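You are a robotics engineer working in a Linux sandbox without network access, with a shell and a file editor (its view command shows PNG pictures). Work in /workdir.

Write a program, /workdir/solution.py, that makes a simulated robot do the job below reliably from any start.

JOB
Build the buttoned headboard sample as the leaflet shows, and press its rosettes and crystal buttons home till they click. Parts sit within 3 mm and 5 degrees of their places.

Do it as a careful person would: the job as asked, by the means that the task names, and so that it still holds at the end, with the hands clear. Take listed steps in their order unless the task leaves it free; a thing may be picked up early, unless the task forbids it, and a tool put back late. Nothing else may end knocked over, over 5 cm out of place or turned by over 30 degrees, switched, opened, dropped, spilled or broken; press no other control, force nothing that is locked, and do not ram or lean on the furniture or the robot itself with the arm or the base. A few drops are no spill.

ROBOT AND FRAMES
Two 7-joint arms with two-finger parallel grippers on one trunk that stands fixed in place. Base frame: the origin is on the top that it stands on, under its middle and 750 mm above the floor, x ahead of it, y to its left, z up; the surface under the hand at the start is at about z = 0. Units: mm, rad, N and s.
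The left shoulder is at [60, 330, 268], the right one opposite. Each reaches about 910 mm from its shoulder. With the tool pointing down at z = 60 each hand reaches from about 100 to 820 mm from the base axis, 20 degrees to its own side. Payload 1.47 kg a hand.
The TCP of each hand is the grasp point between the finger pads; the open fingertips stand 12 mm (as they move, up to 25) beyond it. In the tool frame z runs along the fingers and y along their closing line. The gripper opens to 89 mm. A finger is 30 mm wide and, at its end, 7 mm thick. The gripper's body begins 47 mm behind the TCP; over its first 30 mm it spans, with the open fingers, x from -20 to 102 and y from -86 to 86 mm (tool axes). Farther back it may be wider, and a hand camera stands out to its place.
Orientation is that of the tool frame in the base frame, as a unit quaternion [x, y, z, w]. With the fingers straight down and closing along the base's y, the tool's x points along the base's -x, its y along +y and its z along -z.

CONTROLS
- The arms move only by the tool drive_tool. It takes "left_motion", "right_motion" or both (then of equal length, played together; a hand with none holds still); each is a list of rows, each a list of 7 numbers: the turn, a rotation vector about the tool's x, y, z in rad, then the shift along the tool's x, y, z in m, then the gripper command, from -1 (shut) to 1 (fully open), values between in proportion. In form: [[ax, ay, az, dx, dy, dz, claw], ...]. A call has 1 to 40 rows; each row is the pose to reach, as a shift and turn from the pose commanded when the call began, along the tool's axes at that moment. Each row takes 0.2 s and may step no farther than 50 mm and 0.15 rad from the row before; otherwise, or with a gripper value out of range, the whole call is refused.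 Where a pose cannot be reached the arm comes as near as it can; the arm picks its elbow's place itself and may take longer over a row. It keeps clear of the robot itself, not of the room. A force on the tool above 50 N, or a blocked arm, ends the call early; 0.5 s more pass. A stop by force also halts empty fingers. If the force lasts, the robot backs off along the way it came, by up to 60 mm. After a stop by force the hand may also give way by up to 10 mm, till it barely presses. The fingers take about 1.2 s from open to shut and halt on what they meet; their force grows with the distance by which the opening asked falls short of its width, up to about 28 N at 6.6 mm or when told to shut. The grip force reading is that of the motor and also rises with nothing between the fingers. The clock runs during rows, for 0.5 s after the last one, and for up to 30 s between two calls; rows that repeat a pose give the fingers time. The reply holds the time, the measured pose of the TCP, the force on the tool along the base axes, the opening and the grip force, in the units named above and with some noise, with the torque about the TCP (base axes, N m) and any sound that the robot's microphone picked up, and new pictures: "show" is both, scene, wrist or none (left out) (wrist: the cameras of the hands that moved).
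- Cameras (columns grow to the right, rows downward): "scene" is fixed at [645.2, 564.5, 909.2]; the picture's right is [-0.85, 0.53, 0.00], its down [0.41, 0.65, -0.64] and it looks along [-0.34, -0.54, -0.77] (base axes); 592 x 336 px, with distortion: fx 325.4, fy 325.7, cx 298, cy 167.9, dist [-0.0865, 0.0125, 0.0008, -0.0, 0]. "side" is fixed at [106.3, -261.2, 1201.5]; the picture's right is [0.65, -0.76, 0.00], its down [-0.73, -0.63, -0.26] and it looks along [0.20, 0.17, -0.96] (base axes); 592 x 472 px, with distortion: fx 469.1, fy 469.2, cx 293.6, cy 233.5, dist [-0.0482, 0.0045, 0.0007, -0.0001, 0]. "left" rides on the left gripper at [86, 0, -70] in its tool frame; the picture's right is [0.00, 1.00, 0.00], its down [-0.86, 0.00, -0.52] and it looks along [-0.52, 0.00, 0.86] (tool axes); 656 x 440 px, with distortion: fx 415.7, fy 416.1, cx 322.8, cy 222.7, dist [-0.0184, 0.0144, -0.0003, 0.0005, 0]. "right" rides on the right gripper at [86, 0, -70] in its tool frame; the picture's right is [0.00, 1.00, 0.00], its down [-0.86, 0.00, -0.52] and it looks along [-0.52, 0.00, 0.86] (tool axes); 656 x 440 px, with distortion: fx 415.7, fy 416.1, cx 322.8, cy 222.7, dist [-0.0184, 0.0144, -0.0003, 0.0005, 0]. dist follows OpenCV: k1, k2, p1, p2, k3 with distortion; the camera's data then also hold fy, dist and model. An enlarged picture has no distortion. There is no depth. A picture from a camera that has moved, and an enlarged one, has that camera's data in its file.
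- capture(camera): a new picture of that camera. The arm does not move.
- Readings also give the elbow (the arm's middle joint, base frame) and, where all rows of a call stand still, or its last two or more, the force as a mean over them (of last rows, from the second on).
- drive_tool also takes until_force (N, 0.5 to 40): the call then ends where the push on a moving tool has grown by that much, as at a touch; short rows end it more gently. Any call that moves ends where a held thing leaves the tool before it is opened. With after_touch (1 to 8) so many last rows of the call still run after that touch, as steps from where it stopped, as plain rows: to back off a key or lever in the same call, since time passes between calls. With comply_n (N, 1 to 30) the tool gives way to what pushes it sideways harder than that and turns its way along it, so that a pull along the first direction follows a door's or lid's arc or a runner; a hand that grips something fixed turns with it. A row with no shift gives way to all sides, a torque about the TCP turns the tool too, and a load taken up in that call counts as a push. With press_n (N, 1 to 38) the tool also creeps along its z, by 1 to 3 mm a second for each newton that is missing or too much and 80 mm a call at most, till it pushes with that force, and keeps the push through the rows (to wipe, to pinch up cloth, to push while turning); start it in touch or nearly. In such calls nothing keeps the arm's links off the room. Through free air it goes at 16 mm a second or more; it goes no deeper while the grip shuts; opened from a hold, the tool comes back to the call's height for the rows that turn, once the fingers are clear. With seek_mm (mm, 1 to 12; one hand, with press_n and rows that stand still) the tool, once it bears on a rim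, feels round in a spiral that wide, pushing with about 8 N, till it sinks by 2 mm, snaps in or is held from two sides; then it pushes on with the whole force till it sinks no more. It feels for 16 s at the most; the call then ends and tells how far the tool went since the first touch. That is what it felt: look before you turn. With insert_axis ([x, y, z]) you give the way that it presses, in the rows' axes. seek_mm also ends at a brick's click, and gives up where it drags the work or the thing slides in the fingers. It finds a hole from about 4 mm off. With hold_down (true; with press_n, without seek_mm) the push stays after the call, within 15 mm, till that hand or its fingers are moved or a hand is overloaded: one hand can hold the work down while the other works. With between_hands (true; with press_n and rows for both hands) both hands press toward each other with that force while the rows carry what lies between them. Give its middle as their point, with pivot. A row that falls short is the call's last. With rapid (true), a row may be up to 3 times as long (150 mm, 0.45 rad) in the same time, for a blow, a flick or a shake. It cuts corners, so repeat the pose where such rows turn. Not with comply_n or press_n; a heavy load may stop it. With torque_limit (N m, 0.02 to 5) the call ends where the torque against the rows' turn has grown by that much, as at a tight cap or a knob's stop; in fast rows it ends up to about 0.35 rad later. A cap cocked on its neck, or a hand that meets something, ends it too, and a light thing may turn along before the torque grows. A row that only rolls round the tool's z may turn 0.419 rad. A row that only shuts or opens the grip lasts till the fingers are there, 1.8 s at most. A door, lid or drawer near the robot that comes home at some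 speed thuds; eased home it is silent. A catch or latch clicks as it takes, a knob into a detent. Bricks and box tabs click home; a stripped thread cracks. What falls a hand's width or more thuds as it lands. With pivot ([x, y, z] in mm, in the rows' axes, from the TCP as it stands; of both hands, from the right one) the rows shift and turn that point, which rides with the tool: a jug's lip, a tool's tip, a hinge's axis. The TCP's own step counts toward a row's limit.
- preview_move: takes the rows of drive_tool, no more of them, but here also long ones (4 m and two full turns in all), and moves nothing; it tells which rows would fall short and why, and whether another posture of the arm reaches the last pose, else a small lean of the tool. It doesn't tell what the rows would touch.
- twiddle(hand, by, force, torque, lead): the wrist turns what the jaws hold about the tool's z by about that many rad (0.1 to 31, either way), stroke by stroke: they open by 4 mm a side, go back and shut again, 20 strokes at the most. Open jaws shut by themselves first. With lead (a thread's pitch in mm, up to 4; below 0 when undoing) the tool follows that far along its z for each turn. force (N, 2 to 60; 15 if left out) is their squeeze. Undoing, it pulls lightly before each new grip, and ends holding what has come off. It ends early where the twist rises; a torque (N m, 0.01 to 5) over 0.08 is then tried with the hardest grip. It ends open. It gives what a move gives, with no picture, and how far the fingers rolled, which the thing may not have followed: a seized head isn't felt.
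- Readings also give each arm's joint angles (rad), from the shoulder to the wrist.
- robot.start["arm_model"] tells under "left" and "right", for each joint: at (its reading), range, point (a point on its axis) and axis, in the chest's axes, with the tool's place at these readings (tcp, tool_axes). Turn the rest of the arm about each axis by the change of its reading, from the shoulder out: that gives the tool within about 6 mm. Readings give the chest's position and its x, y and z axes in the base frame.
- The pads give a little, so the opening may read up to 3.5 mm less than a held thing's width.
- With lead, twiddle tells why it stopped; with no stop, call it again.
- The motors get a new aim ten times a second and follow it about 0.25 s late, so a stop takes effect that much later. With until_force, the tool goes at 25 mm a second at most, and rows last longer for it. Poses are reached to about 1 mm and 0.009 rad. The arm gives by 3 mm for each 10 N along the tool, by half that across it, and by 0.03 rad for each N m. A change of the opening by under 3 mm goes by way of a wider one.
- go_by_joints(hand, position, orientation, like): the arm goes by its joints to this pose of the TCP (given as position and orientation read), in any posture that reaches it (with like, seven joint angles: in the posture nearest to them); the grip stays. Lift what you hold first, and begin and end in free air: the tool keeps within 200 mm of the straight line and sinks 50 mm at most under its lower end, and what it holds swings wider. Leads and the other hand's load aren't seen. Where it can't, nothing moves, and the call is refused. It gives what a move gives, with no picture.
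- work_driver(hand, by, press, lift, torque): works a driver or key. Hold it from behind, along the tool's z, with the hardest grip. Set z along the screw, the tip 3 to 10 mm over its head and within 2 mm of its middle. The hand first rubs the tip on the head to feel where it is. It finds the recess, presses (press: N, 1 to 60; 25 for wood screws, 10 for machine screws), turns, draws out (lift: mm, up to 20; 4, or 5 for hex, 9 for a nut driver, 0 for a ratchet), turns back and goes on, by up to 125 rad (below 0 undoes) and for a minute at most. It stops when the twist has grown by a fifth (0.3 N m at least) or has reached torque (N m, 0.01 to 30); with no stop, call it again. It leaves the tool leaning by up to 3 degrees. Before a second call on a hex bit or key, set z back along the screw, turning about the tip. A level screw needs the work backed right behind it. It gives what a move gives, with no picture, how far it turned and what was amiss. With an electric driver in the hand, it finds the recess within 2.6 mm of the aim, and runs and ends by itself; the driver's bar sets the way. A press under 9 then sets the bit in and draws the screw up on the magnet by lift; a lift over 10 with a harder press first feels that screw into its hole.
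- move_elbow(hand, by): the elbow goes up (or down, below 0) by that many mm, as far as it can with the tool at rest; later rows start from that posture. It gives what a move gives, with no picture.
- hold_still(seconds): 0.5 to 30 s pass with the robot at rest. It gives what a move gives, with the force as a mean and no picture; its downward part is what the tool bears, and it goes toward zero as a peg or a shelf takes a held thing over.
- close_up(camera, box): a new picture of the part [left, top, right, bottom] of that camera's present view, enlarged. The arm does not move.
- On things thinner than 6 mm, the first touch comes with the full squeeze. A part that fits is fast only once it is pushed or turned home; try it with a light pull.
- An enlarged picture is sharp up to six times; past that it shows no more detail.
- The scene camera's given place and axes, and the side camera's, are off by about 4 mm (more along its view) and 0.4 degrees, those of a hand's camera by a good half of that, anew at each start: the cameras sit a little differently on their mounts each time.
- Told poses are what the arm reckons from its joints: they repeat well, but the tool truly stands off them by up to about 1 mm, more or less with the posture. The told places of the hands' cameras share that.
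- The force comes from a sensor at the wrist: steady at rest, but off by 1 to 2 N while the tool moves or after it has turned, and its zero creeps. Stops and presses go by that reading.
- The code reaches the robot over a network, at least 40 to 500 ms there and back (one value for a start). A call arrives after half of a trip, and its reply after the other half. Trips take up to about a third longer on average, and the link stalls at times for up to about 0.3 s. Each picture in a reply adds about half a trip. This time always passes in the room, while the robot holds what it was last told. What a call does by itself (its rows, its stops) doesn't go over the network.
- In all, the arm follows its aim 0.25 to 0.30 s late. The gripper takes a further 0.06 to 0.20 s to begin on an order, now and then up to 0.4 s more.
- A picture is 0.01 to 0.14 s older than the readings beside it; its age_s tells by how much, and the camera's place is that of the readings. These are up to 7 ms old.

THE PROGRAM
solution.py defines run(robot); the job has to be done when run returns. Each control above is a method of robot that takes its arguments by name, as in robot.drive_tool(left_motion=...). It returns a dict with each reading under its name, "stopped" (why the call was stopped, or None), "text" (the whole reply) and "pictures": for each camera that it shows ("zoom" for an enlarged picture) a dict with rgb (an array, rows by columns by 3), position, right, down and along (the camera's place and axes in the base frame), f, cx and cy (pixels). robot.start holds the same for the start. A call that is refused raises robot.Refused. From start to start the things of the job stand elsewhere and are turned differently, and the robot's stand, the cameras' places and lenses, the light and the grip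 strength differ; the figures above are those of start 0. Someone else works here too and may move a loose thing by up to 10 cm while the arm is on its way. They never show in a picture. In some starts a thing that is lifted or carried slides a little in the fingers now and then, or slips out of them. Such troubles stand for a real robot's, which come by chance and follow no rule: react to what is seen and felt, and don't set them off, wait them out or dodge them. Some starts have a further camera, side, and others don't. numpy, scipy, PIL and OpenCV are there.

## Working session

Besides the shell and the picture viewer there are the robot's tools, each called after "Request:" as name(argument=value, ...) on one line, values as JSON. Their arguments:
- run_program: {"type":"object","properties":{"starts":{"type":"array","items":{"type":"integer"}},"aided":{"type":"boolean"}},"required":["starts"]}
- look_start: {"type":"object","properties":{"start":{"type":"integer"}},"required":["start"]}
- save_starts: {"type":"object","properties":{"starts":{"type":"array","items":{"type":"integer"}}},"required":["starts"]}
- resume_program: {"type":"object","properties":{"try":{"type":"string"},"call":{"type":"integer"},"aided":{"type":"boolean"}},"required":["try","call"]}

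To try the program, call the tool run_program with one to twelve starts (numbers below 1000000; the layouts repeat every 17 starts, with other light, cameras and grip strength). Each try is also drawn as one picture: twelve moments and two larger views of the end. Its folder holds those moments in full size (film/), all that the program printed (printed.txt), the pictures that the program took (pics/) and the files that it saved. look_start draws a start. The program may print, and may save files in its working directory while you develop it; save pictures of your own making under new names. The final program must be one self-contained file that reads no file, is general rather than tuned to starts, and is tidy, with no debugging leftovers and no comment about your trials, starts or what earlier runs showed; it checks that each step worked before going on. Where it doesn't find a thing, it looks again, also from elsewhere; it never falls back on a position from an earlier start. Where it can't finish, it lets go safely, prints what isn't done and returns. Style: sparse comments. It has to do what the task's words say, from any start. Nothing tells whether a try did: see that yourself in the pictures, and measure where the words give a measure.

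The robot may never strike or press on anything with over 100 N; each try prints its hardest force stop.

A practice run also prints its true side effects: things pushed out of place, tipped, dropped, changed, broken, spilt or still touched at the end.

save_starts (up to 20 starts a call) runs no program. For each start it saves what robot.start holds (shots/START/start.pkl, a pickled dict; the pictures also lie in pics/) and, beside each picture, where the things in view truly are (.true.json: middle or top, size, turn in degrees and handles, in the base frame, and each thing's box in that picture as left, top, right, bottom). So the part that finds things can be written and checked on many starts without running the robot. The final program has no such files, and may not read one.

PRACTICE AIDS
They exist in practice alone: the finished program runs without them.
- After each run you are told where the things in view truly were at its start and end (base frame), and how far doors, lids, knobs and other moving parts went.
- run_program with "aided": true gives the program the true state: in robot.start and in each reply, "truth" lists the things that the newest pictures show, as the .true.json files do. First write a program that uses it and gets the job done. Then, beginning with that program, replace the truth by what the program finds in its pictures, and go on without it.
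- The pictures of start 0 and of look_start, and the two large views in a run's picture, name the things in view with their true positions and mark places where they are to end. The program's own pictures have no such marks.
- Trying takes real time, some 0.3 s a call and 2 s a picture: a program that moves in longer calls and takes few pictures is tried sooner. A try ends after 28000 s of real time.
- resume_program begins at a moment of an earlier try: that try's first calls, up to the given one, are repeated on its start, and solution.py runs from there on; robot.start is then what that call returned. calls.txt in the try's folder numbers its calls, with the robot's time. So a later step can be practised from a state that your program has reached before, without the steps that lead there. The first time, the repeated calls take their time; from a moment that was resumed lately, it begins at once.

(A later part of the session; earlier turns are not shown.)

```bash
cd /workdir; cat dev/src/f_find.py dev/src/g_arm.py
```

```text
# ---------------------------------------------------------------- finding things

CELL = 3.0
WALNUT, BEECH = ((0.075, -0.005), (0.36, 0.26)), ((0.14, 0.17), (0.36, 0.45))
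TINTS = {'teal pad': ((-0.3, -0.05), (-0.75, -0.1)), 'pink pad': ((0.17, -0.08), (0.5, -0.12)),
         'stile': WALNUT, 'rail': WALNUT, 'rosette': BEECH, 'holder': BEECH, 'board': ((0.08, 0.2), (0.24, 0.42))}


def likeness(view, kind):
    """Per pixel, how much it looks like that kind: by its tint (from glared to deep), a crystal by its facets."""
    if kind not in view.layers:
        light, tint = map(np.float32, view.tones)
        colour = np.linalg.norm(tint, axis=2)
        if kind == 'button':
            facets = np.sqrt(np.abs(cv2.cornerMinEigenVal(light, 9)))
            layer = ramp(facets, 0.012, 0.045) * ramp(cv2.blur(colour, (5, 5)), 0.3, 0.15)
        else:
            pale, deep = np.float32(TINTS[kind])
            depth = np.clip((tint - pale) @ (deep - pale) / ((deep - pale) ** 2).sum(), 0, 1)
            off = np.linalg.norm(tint - pale - depth[..., None] * (deep - pale), axis=2)
            layer = ramp(off / (0.03 + 0.25 * colour), 1.3, 0.8)
        if kind == 'rosette':
            hue = cv2.blur(np.arctan2(tint[..., 0], tint[..., 1]), (3, 3))
            layer *= ramp(hue, 0.51, 0.6) * ramp(hue, 0.94, 0.8)
            layer = np.maximum(layer, cv2.morphologyEx(layer, cv2.MORPH_CLOSE, np.ones((15, 15))) * view.burnt[..., 2])
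        view.layers[kind] = np.uint8(255 * layer)
    return view.layers[kind]


def unexplained(view, known):
    """Where the picture shows neither the fingers nor a thing already found."""
    mask = view.clear.copy()
    for part in known:
        for solid in part.shape.solids:
            solid = apply(part.T, solid)
            if apply(inv(view.T), solid)[:, 2].max() > 50:
                cv2.fillConvexPoly(mask, np.round(view.hull(solid)).astype(np.int32), 0)
    return mask


def plan_view(views, masks, kind, grid, heights):
    """How well the pictures agree that something of this kind fills the column between the heights, cell by cell."""
    total, weight = np.zeros(grid.shape[:2]), np.full(grid.shape[:2], 0.02)
    for view, mask in zip(views, masks):
        away = np.linalg.norm(grid - view.T[:3, 3], axis=2)
        at = [view.pix(grid + (0, 0, z)) for z in heights]
        w = np.min([sample(mask, uv) for uv in at], 0) * (away < 700) * (300 / np.maximum(away, 200)) ** 2
        total += w * np.min([sample(likeness(view, kind), uv) for uv in at], 0)
        weight += w
    return np.float32(total / weight)


def template(kind, yaw):
    """Weights that favour the part's footprint and penalise the band around it."""
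    length, width = SHAPES[kind].size[:2]
    n = int(np.hypot(length, width) / 2 / CELL) + 6
    x, y = np.mgrid[-n:n + 1, -n:n + 1] * CELL
    if kind in ROUND:
        r = np.hypot(x, y) - length / 2
        zones = (r < -4, (r > 5) & (r < 13))
    else:
        u = np.abs(x * np.cos(yaw) + y * np.sin(yaw)) - length / 2
        v = np.abs(y * np.cos(yaw) - x * np.sin(yaw)) - width / 2
        zones = ((u < -2) & (v < -2), (u < 0) * v * (v > 0) * (v < 13), (v < 0) * u * (u > 0) * (u < 17))
    return np.float32(zones[0] / zones[0].sum() - sum(zone / zone.sum() for zone in zones[1:]) * 0.7 / (len(zones) - 1))


def peaks(score, least, most):
    tops = np.argwhere((score >= cv2.dilate(score, np.ones((9, 9)))) & (score > least))
    return sorted(map(tuple, tops), key=lambda at: -score[at])[:most]


def best_views(views, masks, part, most=3):
    """The pictures that show most of the part, from near and from above, each with its mask."""
    points = apply(part.T, face(part.kind))
    rays = [view.T[:3, 3] - part.middle for view in views]
    worth = [max(0, sample(mask, view.pix(points)).mean() - 0.4) ** 2 * ray[2] / (ray @ ray)
             for view, mask, ray in zip(views, masks, rays)]
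    return [(views[i], masks[i]) for i in np.argsort(worth)[::-1][:most] if worth[i] > max(worth) / 5 > 0]


@lru_cache(None)
def face(kind):
    length, width, height = SHAPES[kind].size
    if kind in ROUND:
        return turned((3, height - 3), (8, height - 4))
    return box(np.linspace(-0.48, 0.48, 25) * length, np.linspace(-0.3, 0.3, 4) * width, (0.6 * height,))


def resemblance(view, mask, part, least=0.6):
    """How far the part's face looks as it should, and stops where it should."""
    def alike(points, least):
        uv = view.pix(apply(part.T, points))
        shown = sample(mask, uv)
        return (shown * sample(likeness(view, part.kind), uv)).sum() / max(shown.sum(), least * len(uv))

    length, _, height = part.shape.size
    ends = [box(end * (length / 2 + np.arange(22, 41, 6)), (-8, 0, 8), (height / 2,)) for end in (-1, 1)]
    overrun = max(alike(end, 1) for end in ends) * (part.kind not in ROUND)
    return alike(face(part.kind), least) ** 2 * (1 - 0.5 * overrun)


def confirm(views, masks, guess, known):
    """Fits a guess to each good picture in turn; gives the best fit, scored by the best two."""
    span = (7, 7, 0, 0, 0, 0 if guess.kind in ROUND else 0.05)
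    fits = []
    for view, mask in best_views(views, masks, guess):
        D, share, _ = fit([view], [guess], span, known)
        part = Part(guess.kind, D @ guess.T)
        part.score = share * resemblance(view, mask, part)
        fits.append(part)
    if not fits:
        return Part(guess.kind, guess.T)
    best = max(fits, key=lambda part: part.score - 0.08 * fits.index(part))
    scores = sorted(part.score for part in fits)[-2:]
    return Part(guess.kind, best.T, guess.score * (np.mean(scores) + scores[-1]) / 2 * (0.85 if len(fits) == 1 else 1))


def guesses(views, masks, kind, low, high, floors, most):
    """Places between the corners where the pictures' colours suggest this kind, standing at one of the heights."""
    x, y = np.mgrid[low[0]:high[0]:CELL, low[1]:high[1]:CELL]
    grid, top = np.dstack([x, y, 0 * x]), SHAPES[kind].size[2]
    score, best = np.zeros(x.shape, np.float32), np.zeros(x.shape + (2,))
    for z in floors:
        seen = plan_view(views, masks, kind, grid, (z + 45,) if kind == 'button' else (z + 0.2 * top, z + 0.9 * top))
        for yaw in np.radians(np.arange(-90, 90, 180 if kind in ROUND else 3)):
            match = cv2.filter2D(seen, -1, template(kind, yaw), borderType=cv2.BORDER_REPLICATE) * (0.95 if z else 1)
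            best[match > score], score = (z, yaw), np.maximum(match, score)
    return [Part(kind, flat(x[at], y[at], *best[at]), score[at]) for at in peaks(score, 0.15, most)]


def find(views, wanted, known, low, high):
    """The wanted things (kinds, with repeats) that stand on the table between the corners, apart from those known."""
    hiding = [part for part in known if 'button' not in wanted or part.kind == 'button' or part.shape.size[2] > 50]
    masks = [unexplained(view, hiding) for view in views]
    most = 2 * len(wanted) + 6
    rough = [guess for kind in set(wanted) for guess in guesses(views, masks, kind, low, high, (0,), most)]
    found, wanted = [], list(wanted)
    rated = [(confirm(views, masks, guess, known), guess, 0) for guess in rough if guess.score > 0.3]
    while rated:
        rated.sort(key=lambda entry: entry[0].score)
        part, guess, rated_at = rated.pop()
        if part.score < 0.1 or part.kind not in wanted:
            continue
        if rated_at < len(found):
            rated.append((confirm(views, masks, guess, known + found), guess, len(found)))
        else:
            found.append(part)
            masks = [mask & unexplained(view, [part]) for view, mask in zip(views, masks)]
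    return found


def lookalikes(kind, things):
    """The things that could be taken for this kind, or that are tall enough to hide it."""
    tint = TINTS.get(kind, kind)
    return [thing for thing in things if thing.shape.size[2] > 50 or TINTS.get(thing.kind, thing.kind) == tint]


def suspects(views, kind, known, low, high):
    """Where a part that has fallen may lie, on the table or on other things."""
    masks = [unexplained(view, lookalikes(kind, known)) for view in views]
    return guesses(views, masks, kind, low, high, (-30, -15, 0, 12) if kind == 'button' else (0, 18, 36), 12)


def match_colour(views, part, others, span, frame):
    """Moves a bar or pad, by up to `span` in `frame`, till it covers most of its own colour."""
    known = lookalikes(part.kind, others)
    fields = [np.float32((likeness(view, part.kind) / 255 - 0.45) * (unexplained(view, known) > 0))[::2, ::2]
              for view in views]

    def moved(x):
        return frame @ twist(x * span) @ inv(frame) @ part.T

    def loss(x):
        points, total = apply(moved(x), part.shape.points), 0.0
        for view, field in zip(views, fields):
            mask = cv2.fillConvexPoly(np.zeros(field.shape, np.uint8), np.int32(view.hull(points) * 8), 1, shift=4)
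            total -= field[mask > 0].sum()
        return total

    best = differential_evolution(loss, [(-1, 1)] * 6, popsize=7, maxiter=60, tol=0.002, x0=np.zeros(6), seed=0,
                                  polish=False)
    return Part(part.kind, moved(best.x))


def any_long_pose(views, guess, others):
    """How a bar or pad near the guess lies, on whichever side that is."""
    board, fits = Obstacles([other for other in others if other.kind == 'board']), []

    def sunk(part):
        return max(0, -part.lowest, -board.gap(apply(part.T, part.shape.points)))

    for side in (0, PI / 2):
        start = guess.moved(guess.middle, Rotation.from_rotvec(side * guess.T[:3, 0]).as_matrix())
        rough = match_colour(views, start, others, (50, 25, 30, 0.8, 0.4, 0.25), guess.frame)
        along = rough.T[:3, 0]
        level = -wrap(4 * np.arctan2(*rough.T[2, 1:3])) / 4
        for roll, flip in product((level, 0, -0.25, 0.25), (0, PI)):
            start = rough.moved(rough.middle, Rotation.from_rotvec((roll + flip) * along).as_matrix())
            start.T = raised(start.T, sunk(start))
            D, share, _ = fit(views, [start], (5, 4, 4, 0.15, 0.03, 0.02), others, pose(start.middle, rough.T[:3, :3]))
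            fits.append(Part(guess.kind, D @ start.T))
            fits[-1].score = share - 0.04 * max(0, sunk(fits[-1]) - 2)
    part = max(fits, key=lambda part: part.score)
    trace('   long', [round(max([float(p.score) for p in fits if p.upper_side % 4 == k], default=0), 2) for k in range(4)], [round(float(resemblance(view, view.clear, part, 0.3)), 2) for view in views])  #dbg
    part.score *= ramp(np.median([resemblance(view, view.clear, part, 0.3) for view in views]), 0.15, 0.7)
    return part


def in_fingers(view, load):
    """How the load lies between the fingers, after it may have slid down or swung; None if it can't be made out."""
    held, across = Part(load.kind, view.tool @ load.T), view.tool[:3, 1]
    frame = pose(held.middle, square_up([np.cross(across, (0, 0, 1)), across, (0, 0, 1)]))
    if held.kind == 'button':
        axes = Rotation.from_rotvec(np.outer(np.arange(-0.8, 0.81, 0.04), across)).apply(held.T[:3, 2])
        seen = follow_button(view, held, axes, lattice(((0, 0), (-1, 1), (-9, 2)), 0.5) @ frame[:3, :3].T)
        return inv(view.tool) @ seen.T if seen.score > 0.1 else None

    def fitted(part):
        span = (0, 1, 5, 0, 0.1, 0) if part.kind in ROUND else (5 * (part.kind not in BARS), 1.5, 5, 0.02, 0.1, 0.015)
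        D, share, _ = fit([view], [part], span, frame=frame)
        return Part(part.kind, D @ part.T, share)

    seen = fitted(held)
    trace('   fingers %.2f' % seen.score)  #dbg
    if seen.score < (0.55 if held.kind in ROUND else 0.75):
        pivot = pose(apply(view.tool, (0, 0, fingertip(view.opening) - 7)), frame[:3, :3])
        swings = product(np.arange(-0.6, 0.61, 0.15), (0, -6))
        others = [fitted(Part(held.kind, pivot @ twist([0, 0, slide, 0, swing, 0]) @ inv(pivot) @ held.T))
                  for swing, slide in swings]
        trace('   swung', [round(float(part.score), 2) for part in others])  #dbg
        seen = max([seen] + others, key=lambda part: part.score + 0.1 * (part is seen))
    return inv(view.tool) @ seen.T if seen.score > 0.4 else None


def find_leaflet(views, board):
    """The leaflet leans on its stand behind the board."""
    fits = []
    for x, y in product((145, 170), (-45, 0, 45)):
        leaflet = Part('leaflet', pose(board.T[:3, 3] + (x, y, 0), ry(PI / 6)))
        facing = [view for view in views if apply(inv(view.T), leaflet.T[:3, 3])[2] > 100]
        D, share, _ = fit(facing, [leaflet], (14, 25, 0, 0, 0, 0.09), frame=pose(leaflet.T[:3, 3]))
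        fits.append(Part('leaflet', D @ leaflet.T, share))
    best = max(fits, key=lambda leaflet: leaflet.score)
    return best if best.score > 0.4 else Part('leaflet', pose(board.T[:3, 3] + (145, 0, 0), ry(PI / 6)))


def unblocked(camera, spots):
    """Which spots none of the robot's columns hides from the camera."""
    rays, shown = spots[:, :2] - camera[:2, 3], np.ones(len(spots), bool)
    for column in ROBOT[:3]:
        to = column.T[:2, 3] - camera[:2, 3]
        nearest = np.clip(rays @ to / (rays ** 2).sum(1), 0, 1)[:, None] * rays
        shown &= np.linalg.norm(nearest - to, axis=1) > np.minimum(68, np.linalg.norm(rays - to, axis=1) - 1)
    return shown


def in_sight(camera, spots):
    """Which spots a hand's camera would see well from this pose, past its shut fingers."""
    d = apply(inv(camera), spots)
    u, v = np.abs(d[:, 0]) / np.maximum(d[:, 2], 1), d[:, 1] / np.maximum(d[:, 2], 1)
    framed = (u < 0.7) & (np.abs(v) < 0.46) & ((u > 0.2) | (v < 0.06))
    return framed & (np.linalg.norm(d, axis=1) < 580) & unblocked(camera, spots)


# ---------------------------------------------------------------- arms

UPPER_ARM, FOREARM, WRIST = np.array([52.5, 0, 293.0]), np.array([-77.5, 0, 342.5]), np.array([-76.0, 0, 246.8])
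FLANGE, EASY_WRIST = np.diag([-1.0, -1.0, 1.0]), np.array([0, 0, 0, 0, 0, PI / 2, 0])


class Arm:
    """Kinematics of one arm, and the choice among the postures that reach a pose."""

    def __init__(self, model, chest):
        self.shoulder = np.array(model['point'][0]) + np.round(chest)
        self.low, self.high = np.array(model['range']).T
        up = np.sign(model['axis'][0][2])
        self.sign = np.array([up, 1, up, 1, up, 1, up])

    def joints_at(self, q):
        """Elbow, wrist and the tool's axes and place for joint angles q."""
        q = (q * self.sign).T
        upper = rz(q[0]) @ ry(q[1]) @ rz(q[2])
        fore = upper @ ry(q[3])
        hand = fore @ rz(q[4]) @ ry(q[5])
        elbow = self.shoulder + upper @ UPPER_ARM
        wrist = elbow + fore @ FOREARM
        return elbow, wrist, hand @ rz(q[6]) @ FLANGE, wrist + hand @ WRIST

    def postures(self, T):
        q7 = np.radians(np.arange(-171, 172, 3.0))
        hand = T[:3, :3] @ FLANGE @ rz(-q7)
        wrist = T[:3, 3] - self.shoulder - hand @ WRIST
        a, b = np.linalg.norm(UPPER_ARM), np.linalg.norm(FOREARM)
        bend = ((wrist ** 2).sum(1) - a * a - b * b) / (2 * a * b)
        q4 = np.arccos(np.clip(bend, -1, 1)) + np.arctan2(*UPPER_ARM[::2]) - np.arctan2(*FOREARM[::2])
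        in_fore = ry(-q4) @ UPPER_ARM + FOREARM
        in_hand = np.einsum('nji,nj->ni', hand, wrist)
        ok = np.tile((np.abs(bend) < 0.985) & (np.abs(in_hand[:, 1]) < np.abs(in_fore[:, 0])), 2)
        if not ok.any():
            return np.zeros((0, 7))
        q5 = np.arcsin(np.clip(-in_hand[:, 1] / in_fore[:, 0], -1, 1))
        q5 = np.r_[q5, wrap(PI - q5)][ok]
        q4, q7, hand, in_fore, in_hand = (np.concatenate([v, v])[ok] for v in (q4, q7, hand, in_fore, in_hand))
        q6 = wrap(np.arctan2(np.cos(q5) * in_fore[:, 0], in_fore[:, 2]) - np.arctan2(in_hand[:, 0], in_hand[:, 2]))
        upper = hand @ ry(-q6) @ rz(-q5) @ ry(-q4)
        k = np.where(upper[:, 2, 0] < 0, 1.0, -1.0)
        q1, q3 = np.arctan2(k * upper[:, 1, 2], k * upper[:, 0, 2]), np.arctan2(k * upper[:, 2, 1], -k * upper[:, 2, 0])
        q = np.stack([q1, k * np.arccos(np.clip(upper[:, 2, 2], -1, 1)), q3, q4, q5, q6, q7], 1) * self.sign
        return q[((q > self.low + 0.05) & (q < self.high - 0.05)).all(1)]

    def strain(self, q):
        elbow, wrist, _, _ = self.joints_at(q)
        e, w = (elbow - self.shoulder).T, (wrist - self.shoulder).T
        sideways = (e[0] * w[1] - e[1] * w[0]) / np.maximum(np.hypot(w[0], w[1]), 1)
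        near_end = np.maximum(0, 0.35 - np.minimum(q - self.low, self.high - q))
        return ((sideways / 130) ** 2 + 15 * (near_end ** 2).sum(1) + 0.15 * q[:, 2] ** 2
                + 0.8 * (np.abs(q[:, 4]) > 1.5) + 20 * np.maximum(0, 0.95 - q[:, 3]) ** 2
                + 20 * np.maximum(0, 0.3 - np.abs(q[:, 5])) ** 2
                + np.maximum(0, 100 - e[2]) / 20 + 3 * np.maximum(0, -0.8 - q[:, 1]))

    def best_posture(self, T, then=None, like=None, slack=1.4):
        """The easiest posture at T and its strain; it leads straight to `then`, and its wrist lies as in `like`."""
        first = self.postures(T) if np.linalg.norm(T[:3, 3] - self.shoulder) < 900 else np.zeros((0, 7))
        if like is not None:
            first = first[(np.abs(first[:, 4] - like[4]) < slack) & (first[:, 5] * like[5] > 0)]
        last = self.postures(then) if then is not None and len(first) else first
        if not len(last):
            return None, np.inf
        steps = np.linalg.norm(first[:, None] - last[None], axis=2)
        strain = (self.strain(first) + self.strain(last)[steps.argmin(1)]) / 2 + 8 * np.maximum(0, steps.min(1) - 0.9)
        return first[strain.argmin()], strain.min()
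```

```bash
cd /workdir; cat dev/src/h_plan.py dev/src/i_hand.py
```

```text
# ---------------------------------------------------------------- choosing grasps

TRAVEL_HEIGHT, STEEPEST, STAND_OFF = 160.0, 1.2, pose((0, 0, -90))
BITES = {'stile': (15, 8.5), 'rail': (15, 8.5), 'rosette': (14, 9), 'pink pad': (15,), 'teal pad': (15,),
         'button': (5.5,)}
# Where a fallen part can be held (height along its axis, width), and how it can be laid down (lean, cost).
HOLDS = {'button': ((BUTTON_HEAD, 30), (10, 6)), 'rosette': ((7, 28),)}
RESTS = {'button': ((0, 0.5), (1.24, 0), (1.4, 0.3), (1.57, 3), (2.57, 9)),
         'rosette': ((0, 0), (0.4, 0.3), (1.35, 5.5), (1.55, 5), (PI, 14))}
# Ways to push, with shut fingers or with one finger's edge: (opening, turn, the TCP's offset to the side).
PUSHERS = [(0, turn, 0) for turn in (-PI / 2, PI / 2, 0, PI)] + list(product((85,), (0, PI), (-47, 47)))
# How high the fingers must stay at a seat, and how far over it a part begins to go in.
SURFACE = {'stile': BOARD_TOP, 'rail': BOARD_TOP, 'rosette': FRAME_TOP, 'pink pad': FRAME_TOP, 'teal pad': PAD_TOP - 2,
           'button': PAD_TOP}
ENTRY = {'stile': 29, 'rail': 20, 'rosette': 11, 'pink pad': 18, 'teal pad': 23, 'button': 33}


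@dataclass
class Plan:
    """How a hand takes a part; `grip` is the part's pose in the tool's axes."""
    hand: object
    part: Part
    grip: np.ndarray
    width: int
    opening: float
    posture: np.ndarray
    cost: float


def clear_of_robot(T):
    """The pose, moved up and away from the nearest of the robot's columns till the hand has room to swing."""
    column = min(ROBOT[:3], key=lambda part: apart(part.T, T)).T
    for _ in range(10):
        if apart(column, T) > 300 or leeway(T) > 35 and COLUMNS.hand_gap(T, 44) > 16:
            break
        T = pose((*10 * (T - column)[:2, 3] / apart(column, T), 6)) @ T
    return T


def way_out(T):
    """From a grasp: up, back along the fingers, and on to the height of travel."""
    lifted = raised(T, 30)
    backed = lifted @ pose((0, 0, -50))
    return [T, lifted, backed, clear_of_robot(raised(backed, max(0, TRAVEL_HEIGHT - backed[2, 3])))]


def slant(T):
    return np.arccos(np.clip(-T[2, 2], -1, 1))


def lowest_finger(T, *openings):
    return min(apply(T, finger_points(round(opening)))[:, 2].min() for opening in openings)


def plain_grips(part):
    """Ways to hold a part from its upper side, as (awkwardness, the tool's pose in the part's axes, width)."""
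    _, width, height = np.round(part.shape.size)
    frame = pose((0, 0, height / 2)) @ rolled(-part.upper_side * PI / 2)
    width, height = (height, width) if part.upper_side % 2 else (width, height)
    spins, shifts, tilts, rolls = (0, PI), np.arange(-45, 46, 15), np.arange(-3, 4) * 0.15, (0,)
    if part.kind in ROUND:
        spins, shifts = np.arctan2(part.T[2, 1], part.T[2, 0]) + np.arange(24) * PI / 12, (0, -7, 7)
    elif part.studied:
        shifts = [shift for shift in range(-75, 76, 15) if abs(shift) < part.shape.size[0] / 2 - 20]
        rolls = (0, -0.2, 0.2)
    if part.kind == 'button':
        tilts = np.arange(-6, 7) * 0.15
    for spin, tilt, roll, shift, bite in product(spins, tilts, rolls, shifts, BITES[part.kind]):
        R, depth = rolled(roll)[:3, :3] @ downward(spin, tilt), bite - FINGER_HALF * abs(np.sin(tilt))
        if part.kind == 'button':
            tip = (0, 0, BUTTON_HEAD - height / 2) + R @ (shift, 0, bite + abs(tilt) * 2)
        elif part.kind != 'rosette':
            tip = (shift, 0, height / 2 - depth)
        elif depth > 7:
            tip = (0, 0, height / 2 - depth) + shift * R[:, 0]
        else:
            continue
        tool = frame @ pose(tip - fingertip(width) * R[:, 2], R)
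        if slant(part.T @ tool) < 1.0 and lowest_finger(part.T @ tool, width) > 1.5:
            off = abs(abs(shift) - 30 * bool(part.upper_side)) / (12 if part.kind in ROUND else 30)
            shallow = (BITES[part.kind][0] - bite) / 6
            yield 4 * abs(tilt) + 15 * abs(roll) + 1.5 * slant(part.T @ tool) + off + shallow, tool, width


def fallen_grips(part):
    """The same for a round part on its side or its head."""
    across, floor = np.arctan2(part.T[2, 1], part.T[2, 0]), min(part.lowest, 1) if part.lowest < 5 else part.lowest - 3
    spins, tilts = across + np.arange(24) * PI / 12, np.arange(-21, 21) * 0.15
    for spin, tilt, (height, width) in product(spins, tilts, HOLDS[part.kind]):
        R, on_stem = downward(spin, tilt), width < 10
        T = part.T @ pose(R=R)
        if slant(T) > STEEPEST or abs(T[2, 1]) > 0.55 or on_stem and abs(tilt) < 1.2:
            continue
        bite = 6 + 6 * np.cos(tilt) ** 3 if on_stem else 5.5
        for shift in (0, -3, 3, -6, 6, -9, 9):
            tool = pose((0, 0, height) + R @ (shift, 0, bite - fingertip(width)), R)
            if lowest_finger(part.T @ tool, width, width + 16) > max(floor, 0) + 1.5:
                yield 1.7 * slant(T) ** 2 + 2 * abs(T[2, 1]) + abs(shift) / 9 + 0.5 * on_stem, tool, width
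                break


def centred(kind, grip):
    """The grip once the closing fingers have squared the part up between them."""
    middle = Part(kind, grip).middle
    face = grip[1, :3] * (1, 1, 0) if kind in ROUND else np.round(grip[1, :3])
    turn = Rotation.from_rotvec(np.cross(grip[:3, :3] @ face / np.linalg.norm(face), (0, 1, 0))).as_matrix()
    return pose(middle * (1, 0, 1), turn) @ pose(-middle) @ grip


def cramped(gap):
    return np.inf if gap < 1.2 else 3 * max(0.0, 1 - gap / 9) ** 2


def crowding(*poses):
    room = leeway(*poses)
    return np.inf if room < -4 else 8 * ramp(room, 8, -2)


def is_barred(barred, hand, T):
    """Whether this hand has failed at about this pose."""
    return any(other is hand and apart(T, U) < 25 and np.linalg.norm(turn_between(T, U)) < 0.3 for other, U in barred)


def pick_room(obstacles, part, grip, width):
    """The cost of the lack of room for this grasp, and the opening to come in with."""
    way = way_out(part.T @ inv(grip))
    cost, opening = min((cramped(obstacles.hand_gap(way[0], width + more)) + cost, width + more)
                        for more, cost in ((16, 0), (11, 0.3), (6, 1)))
    if np.isfinite(cost):
        steps = [raised(way[0], 15), way[1], way[2], way[3]]
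        cost = max(cost, cramped(min(obstacles.hand_gap(T, opening) for T in steps)))
        cost += cramped(8 + min(obstacles.gap(apply(T @ grip, part.shape.cloud)) for T in steps[1:]))
    return cost, opening


def put_choice(arm, like, obstacles, grip, width, goals, limit=np.inf):
    """The cheapest of the goals (cost, pose) for a part held like this: (cost, pose, posture)."""
    best = (np.inf, None, None)
    for cost, goal in sorted(goals, key=lambda goal: goal[0]):
        if cost < min(best[0] - 0.3, limit):
            way = way_out(goal @ inv(grip))
            posture, strain = arm.best_posture(way[-1], way[0], like)
            if strain < 6 and cost + strain < best[0]:
                cost += strain + cramped(min(obstacles.hand_gap(T, width + 10) for T in way))
                best = min(best, (cost, goal, posture), key=lambda option: option[0])
    return best


def best_plan(hands, part, pick_obstacles, put_obstacles, goals, barred):
    """The cheapest way to bring the part to one of the poses that goals(grip, width) offers, or None."""
    best, limit, fallen = None, 24, part.kind in ROUND and part.lean > 0.6
    for awkward, tool, width in sorted((fallen_grips if fallen else plain_grips)(part), key=lambda way: way[0]):
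        if awkward > limit:
            break
        way, grip = way_out(part.T @ tool), inv(tool)
        awkward += crowding(*way[:3])
        offered = goals(grip, width) if awkward < limit else []
        for hand in (hand for hand in hands if offered and not is_barred(barred, hand, way[0])):
            failures = sum(other is hand and apart(way[0], T) < 25 for other, T in barred)
            posture, strain = hand.arm.best_posture(way[3], way[0])
            cost = awkward + strain + 0.3 * hand.parked + hand.effort(part.middle) / 2 + 1.2 * failures
            if strain > 6 or cost + min(goal[0] for goal in offered) > limit:
                continue
            room, opening = pick_room(pick_obstacles, part, grip, width)
            cost += room + put_choice(hand.arm, posture, put_obstacles, grip, width, offered, limit - cost - room)[0]
            if cost < limit:
                best, limit = Plan(hand, part, grip, width, opening, posture, cost), cost - 0.1
    return best


def best_sweep(hands, part, obstacles, barred):
    """A push that brings a hemmed-in part into the open, or at least stirs it: (hand, opening, start, way, posture)."""
    cloud, ground, options = apply(raised(part.T, 2), part.shape.cloud), np.array([*part.middle[:2], part.lowest]), []
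    headings, girdle, room = np.arange(180) * PI / 90, turned((28, 5), (42, 5)), min(obstacles.gap(cloud), 0)
    if room < -9:
        return None
    if part.kind not in ROUND:
        headings = yaw_of(part.T) + np.add.outer((0, PI), (0, -0.05, 0.05, -0.15, 0.15)).ravel()
        girdle = np.vstack([slab(*size, 5) for size in product((0, 40, 80, 120), part.shape.size[1] + (20, 48))])
    for heading, length in product(headings, range(40, 201, 20)):
        way = length * rz(heading)[:, 0]
        hemmed = obstacles.distances(apply(flat(*ground + way, yaw_of(part.T)), girdle), slice(None)).min(0) < 1
        blocked = any(obstacles.gap(cloud + share * way) < room - 1.5 for share in np.linspace(0, 1, 15))
        if length == 40 or not blocked:
            cost = 20 * blocked + 10 * hemmed.mean() + length / 100 + max(0, unit(way) @ part.T[:3, 2])
            options.append((cost, heading, way))

    @lru_cache(None)
    def starts(heading):
        behind, found = ((cloud - ground) @ rz(heading)[:, 0]).min() - 18, []
        heights = [z for z in (5, 11, 18, 28) if z < np.ptp(cloud[:, 2]) - 5]
        for z, (opening, turn, middle), aside in product(heights, PUSHERS, (0, -3, 3, -6, 6)):
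            place = ground + rz(heading) @ (behind, middle + aside, z + fingertip(opening))
            start = pose(place, downward(heading + turn))
            way = way_out(start)
            if leeway(*way) > 2 and all(obstacles.hand_gap(T, opening) > 2 for T in way):
                found.append((opening, start))
        return sorted(found, key=lambda option: option[0])

    for _, heading, way in sorted(options, key=lambda option: option[0]):
        for opening, start in starts(heading):
            course = [pose(share * way) @ start for share in np.linspace(1, 0, 15)]
            if leeway(*course) > 2 and all(obstacles.hand_gap(T, opening) > 2 for T in course):
                for hand in sorted(hands, key=lambda hand: hand.effort(ground)):
                    posture, strain = hand.arm.best_posture(way_out(start)[3], course[0])
                    if strain < 3 and not is_barred(barred, hand, start):
                        return hand, opening, start, way, posture


def meetings(giver, taker, obstacles):
    """Where a hand can offer a bar or pad so that the other gets it by its top: (pose, posture, the taker's plan)."""
    load, options = giver.load, []
    _, width, height = np.round(load.shape.size)
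    along = inv(load.T)[0, 3]
    shifts = [shift for shift in (along - 65, along + 65) if abs(shift) < max(70, abs(along))]
    grips = [inv(pose((shift, 0, height - 15 + fingertip(width)), downward(spin)))
             for shift, spin in product(shifts, (0, PI))]
    for x, y, z, yaw, roll in product((300, 380), (-70, 0, 70), (240, 320), YAWS, np.arange(-4, 5) * PI / 8):
        part = Part(load.kind, flat(x, y, z, yaw) @ rolled(roll))
        offer = part.T @ inv(load.T)
        inward = (offer[1, 2] + part.T[1, 2]) * taker.side
        if offer[2, 2] > 0.2 or inward < 0.8 or obstacles.gap(apply(offer, giver.points)) < 35:
            continue
        posture, strain = giver.arm.best_posture(offer, like=giver.joints, slack=2)
        for grip in grips if strain < 4 else ():
            T = part.T @ inv(grip)
            own, more = taker.arm.best_posture(T @ STAND_OFF, T, EASY_WRIST, 2)
            if more < 4 and obstacles.hand_gap(T @ STAND_OFF, 89) > 25:
                plan = Plan(taker, part, grip, width, width + 26, own, strain + more - inward)
                options.append((offer, posture, plan))
    return sorted(options, key=lambda option: option[2].cost)


def release_height(kind, T, width):
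    """How high over its seat a part is let go, if the tool is at T with the part home."""
    return max(SURFACE[kind] + 1 - lowest_finger(T, width), 2.5 if kind in ROUND else -1)


def seat_goals(board, seat):
    """A seat's poses that look alike; those are cheap in which the camera hangs over the board's inside."""
    poses = [board.T @ seat.T @ flat(0, 0, 0, spin) for spin in (YAWS if seat.kind in ROUND else (0, PI))]
    inward = board.T[:2, 3] - poses[0][:2, 3]

    def goals(grip, width):
        release = release_height(seat.kind, poses[0] @ inv(grip), width)
        if slant(inv(grip)) > 0.8 or abs(inv(grip)[0, 3]) > 58 or release > ENTRY[seat.kind] - 3:
            return []
        if seat.kind not in ROUND:
            return [(0.0, T) for T in poses]
        return [(0.7 * abs(0.3 + (T @ inv(grip))[:2, 0] @ inward / 160) + 1.2 * max(0, release - 8), T) for T in poses]
    return goals


def rest_goals(hands, obstacles, kind, spots):
    """Poses on free spots of the table in which a part can be laid down, to be taken anew."""
    length, width, _ = SHAPES[kind].size
    ground, places = slab(length + 40, width + 60, 5, 30), {}
    for lean, cost in RESTS.get(kind, ((0, 0),)):
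        options = []
        for (x, y), yaw in product(spots, YAWS):
            again = pose((x, y, 30), downward(yaw, -min(lean, 1.05) * (lean > 0.6)))
            room = min(obstacles.gap(apply(flat(x, y, 0, yaw), lattice(zip(ground.min(0), ground.max(0)), 20))),
                       obstacles.hand_gap(raised(again, 10), 44))
            if room > 3:
                strains = sorted(min(hand.arm.best_posture(way_out(again)[-1], again)[1], 6) for hand in hands)
                options.append((cost + cramped(room / 2) + strains[0] + 0.15 * strains[1], flat(x, y, 0, yaw)))
        places[lean] = sorted(options, key=lambda option: option[0])[:30]

    def goals(grip, held):
        offered = []
        for lean, side in product(places, (-1, 1)):
            if kind in ROUND:
                lying = Part(kind, pose(R=ry(lean) @ rz(side * PI / 2 - np.arctan2(grip[1, 1], grip[1, 0]))))
            else:
                upper_side = Part(kind, pose(R=downward(0)) @ grip).upper_side
                lying = Part(kind, flat(0, 0, 0, PI * (side > 0)) @ rolled(upper_side * PI / 2))
            lying = lying.moved((0, 0, lying.middle[2] - lying.lowest))
            drop = max(0, 1.5 - lowest_finger(lying.T @ inv(grip), held))
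            T = raised(lying.T, drop) @ inv(grip)
            if drop < 11 and slant(T) < STEEPEST and apply(T, body_points(44))[:, 2].min() > 10:
                offered += [(cost + 0.15 * drop + 1.5 * slant(T) ** 2, place @ T @ grip)
                            for cost, place in places[lean]]
        return offered
    return goals


# ---------------------------------------------------------------- moving a hand

class Setback(Exception):
    """A step went otherwise than it should; `lost` is a part that has to be looked for, where it last was."""

    def __init__(self, text, lost=None):
        super().__init__(text)
        self.lost = lost


class Hand:
    """One arm and its gripper; `load` is the part that it holds, in the tool's axes, and `width` its thickness."""

    def __init__(self, robot, name, sounds):
        self.robot, self.name, self.sounds = robot, name, sounds
        self.arm = Arm(robot.start['arm_model'][name], robot.start['chest position'])
        self.side = np.sign(self.arm.shoulder[1])
        self.offset, self.balance = np.eye(4), WhiteBalance()
        self.balance.learn(robot.start['pictures'][name]['rgb'])
        self.claw, self.load, self.width, self.parked = 1.0, None, 0, False
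        self.read(robot.start)

    def read(self, reply):
        def get(key):
            return np.array(reply[f'{self.name}_{key}'], float)

        self.T = pose(get('position'), Rotation.from_quat(get('orientation')).as_matrix())
        self.joints, self.force, self.opening = get('joint angles'), get('ft_force'), float(get('opening'))
        self.stopped = reply.get('stopped')
        self.torque = get('ft_torque') * 1000  #dbg
        self.sounds += [sound for sound in ('pop', 'snap') if sound in str(reply.get('heard', ''))]
        if self.load and self.opening < max(self.width - 6, 0.3 * self.width):
            lost, self.load = self.held, None
            raise Setback(f'the {lost.kind} slipped out', lost)

    @property
    def held(self):
        return Part(self.load.kind, self.T @ self.load.T)

    @property
    def points(self):
        """Points all over the hand and its load, in the tool's axes."""
        load = [apply(self.load.T, self.load.shape.cloud)] if self.load else []
        return np.vstack([finger_points(round(self.opening))[::5], body_points(round(self.opening))] + load)

    def rows(self, poses, step):
        rows, last = [], self.T
        for T in poses:
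            shift, turn = T[:3, 3] - last[:3, 3], turn_between(last, T)
            count = int(max(np.linalg.norm(shift) / step, np.linalg.norm(turn) / 0.1)) + 1
            for share in np.arange(1, count + 1) / count:
                row = pose(last[:3, 3] + share * shift, last[:3, :3] @ Rotation.from_rotvec(share * turn).as_matrix())
                rows.append(np.r_[turn_between(self.T, row), (inv(self.T) @ row)[:3, 3] / 1000, self.claw].tolist())
            last = T
        return rows

    def move(self, *poses, step=30.0, **options):
        """Goes straight from pose to pose; tells whether it was stopped."""
        rows = self.rows(poses, step)
        self.parked = False
        self.read(self.robot.drive_tool(**{f'{self.name}_motion': rows[:40]}, **options))
        if len(rows) > 40 and not self.stopped:
            return self.move(poses[-1], step=step, **options)
        return bool(self.stopped)

    def reaches(self, *poses):
        reply = self.robot.preview_move(**{f'{self.name}_motion': self.rows(poses, 30)[:40]})
        'every row is in reach' in reply['text'] or trace('preview', reply['text'][:300])  #dbg
        return 'every row is in reach' in reply['text']

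    def settle(self, T, within=0.5):
        for _ in range(4):
            if apart(self.T, T) < within and np.linalg.norm(turn_between(self.T, T)) < 0.008 * within:
                return
            self.move(pose(self.T[:3, 3] + 0.8 * (T[:3, 3] - self.T[:3, 3]), T[:3, :3]))

    def open_to(self, opening):
        claw = float(np.clip(2 * opening / FULL_OPENING - 1, -1, 1))
        if claw != self.claw:
            self.claw = claw
            self.move(self.T)

    def release(self):
        self.load = None
        self.open_to(self.width + 10)
        self.move(raised(self.T, 20), step=5)
        self.move(raised(self.T, 60))

    def lay_down(self):
        """Goes straight down till the load rests on what is there, and lets go."""
        drop = min(self.held.lowest + 1.5, lowest_finger(self.T, self.width) - 1.5)
        self.move(raised(self.T, -drop), step=max(2, drop / 35), until_force=4)
        self.release()

    def look(self):
        picture = self.robot.capture(camera=self.name)['pictures'][self.name]
        if self.T[2, 3] > 280:
            self.balance.learn(picture['rgb'])
        return View(picture, self.balance.gains, self.offset, self.opening)

    def free_way(self, obstacles, start, end):
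        """Whether the hand and its load stay clear while the joints turn evenly from one posture to the other."""
        count = int(np.abs(end - start).max() / 0.1) + 3
        _, _, axes, places = self.arm.joints_at(np.linspace(start, end, count))
        if places[:, 2].min() < min(places[0, 2], places[-1, 2]) - 40:
            return False
        for things, margin in ((obstacles, 25), (COLUMNS, 15)):
            gaps = [things.gap(apply(pose(p, R), self.points)) for p, R in zip(places, axes)]
            if min(gaps) < min(gaps[0] - 3, gaps[-1] - 3, margin):
                return False
        return True

    def swing(self, T, posture):
        try:
            reply = self.robot.go_by_joints(hand=self.name, position=T[:3, 3].tolist(), like=posture.tolist(),
                                            orientation=Rotation.from_matrix(T[:3, :3]).as_quat().tolist())
        except self.robot.Refused:
            self.refusals = getattr(self, 'refusals', 0) + 1; self.refusals < 30 and trace('refused', self.T[:3, 3], self.joints, T[:3, 3], posture)  #dbg
            return False
        self.parked = False
        self.read(reply)
        return not self.stopped

    def travel(self, obstacles, T, posture, stopovers=2):
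        """Goes to T by the joints, over stops on the way if need be; tells whether it got there."""
        if self.free_way(obstacles, self.joints, posture) and self.swing(T, posture):
            return True
        middle = (self.joints + posture) / 2
        _, _, axes, place = (value[0] for value in self.arm.joints_at(middle[None]))
        halfway = [pose((*place[:2] + (ahead, 0), height), axes) for ahead, height in product((0, 90), (240, 320))]
        stops = [(U, self.arm.best_posture(U, like=posture)[0]) for U in halfway] + [stop[1:] for stop in self.lookouts]
        stops = [(U, q) for U, q in stops if q is not None and (not self.load or q[5] * self.joints[5] > 0)]
        for U, between in sorted(stops, key=lambda stop: np.abs(stop[1] - middle).sum())[:40]:
            if min(things.gap(apply(U, self.points)) for things in (obstacles, COLUMNS)) < 30:
                continue
            if self.free_way(obstacles, self.joints, between) and self.free_way(obstacles, between, posture):
                trace('via', U[:3, 3])  #dbg
                if self.swing(U, between):
                    return self.swing(T, posture) or stopovers > 1 and self.travel(obstacles, T, posture, stopovers - 1)
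        return False

    def lower(self, floor):
        """Lowers the load till the tool is at this height, giving way to chamfers; stops where it lands on a flat."""
        self.read(self.robot.hold_still(seconds=0.5))
        rest = self.force
        while self.T[2, 3] > floor + 0.7 and self.move(raised(self.T, floor - self.T[2, 3]), step=1.2, until_force=4):
            touch, push = self.T[2, 3], np.zeros(3)
            for _ in range(12):
                give = 0.6 * push[:2] / max(1, np.linalg.norm(push[:2]) / 1.4)
                self.move(*[flat(*give, -0.9) @ self.T] * 3)
                push = self.force - rest
                trace('      step %.1f' % (self.T[2, 3] - floor), self.T[:2, 3], push)  #dbg
                if push[2] > 5.5 or self.T[2, 3] < floor + 0.7:
                    return
                if self.T[2, 3] < touch - 2 and push[2] < 1.5:
                    break
            else:
                return

    def bed(self, floor, outward):
        """Pushes a bar home that is on its dowels, bearing outward on them so that the laps clear each other."""
        for out, along in ((2, 0), (1.5, 1.2), (1, -2.4), (1.5, 1.2), (-3, 0)):
            lifted = raised(self.T, 2.5)
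            aside = pose(out * outward + along * np.cross(outward, (0, 0, 1))) @ lifted
            self.move(lifted, aside, raised(aside, floor - aside[2, 3]), step=1, until_force=12)
            trace('   bed %.1f' % (self.T[2, 3] - floor), self.T[:2, 3] - lifted[:2, 3], self.force, self.stopped)  #dbg
            if self.T[2, 3] < floor + 2.5:
                return True
        return False

    def effort(self, p):
        """How hard a place is to work at: far from this arm's shoulder, or near the other's."""
        own, other = (np.linalg.norm(p[:2] - self.arm.shoulder[:2] * (1, side)) for side in (1, -1))
        return (max(0, own - 580) / 90) ** 2 + (max(0, 290 - other) / 60) ** 2

    def station(self, bearing, distance, turn, height=300.0):
        """A pose given from the shoulder, with angles counted away from the other arm."""
        bearing, turn = self.side * np.radians([bearing, turn])
        return pose((*self.arm.shoulder[:2] + distance * rz(bearing)[:2, 0], height), downward(bearing + turn))

    @cached_property
    def lookouts(self):
        """Easy places high over the table, as (strain, pose, posture)."""
        poses = [self.station(*place) for place in product(range(-75, 106, 15), (300, 380, 460), range(30, 360, 30))]
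        stops = [(*self.arm.best_posture(T), T) for T in poses if T[0, 3] < 520]
        return [(strain, T, posture) for posture, strain, T in stops if strain < 1]
```

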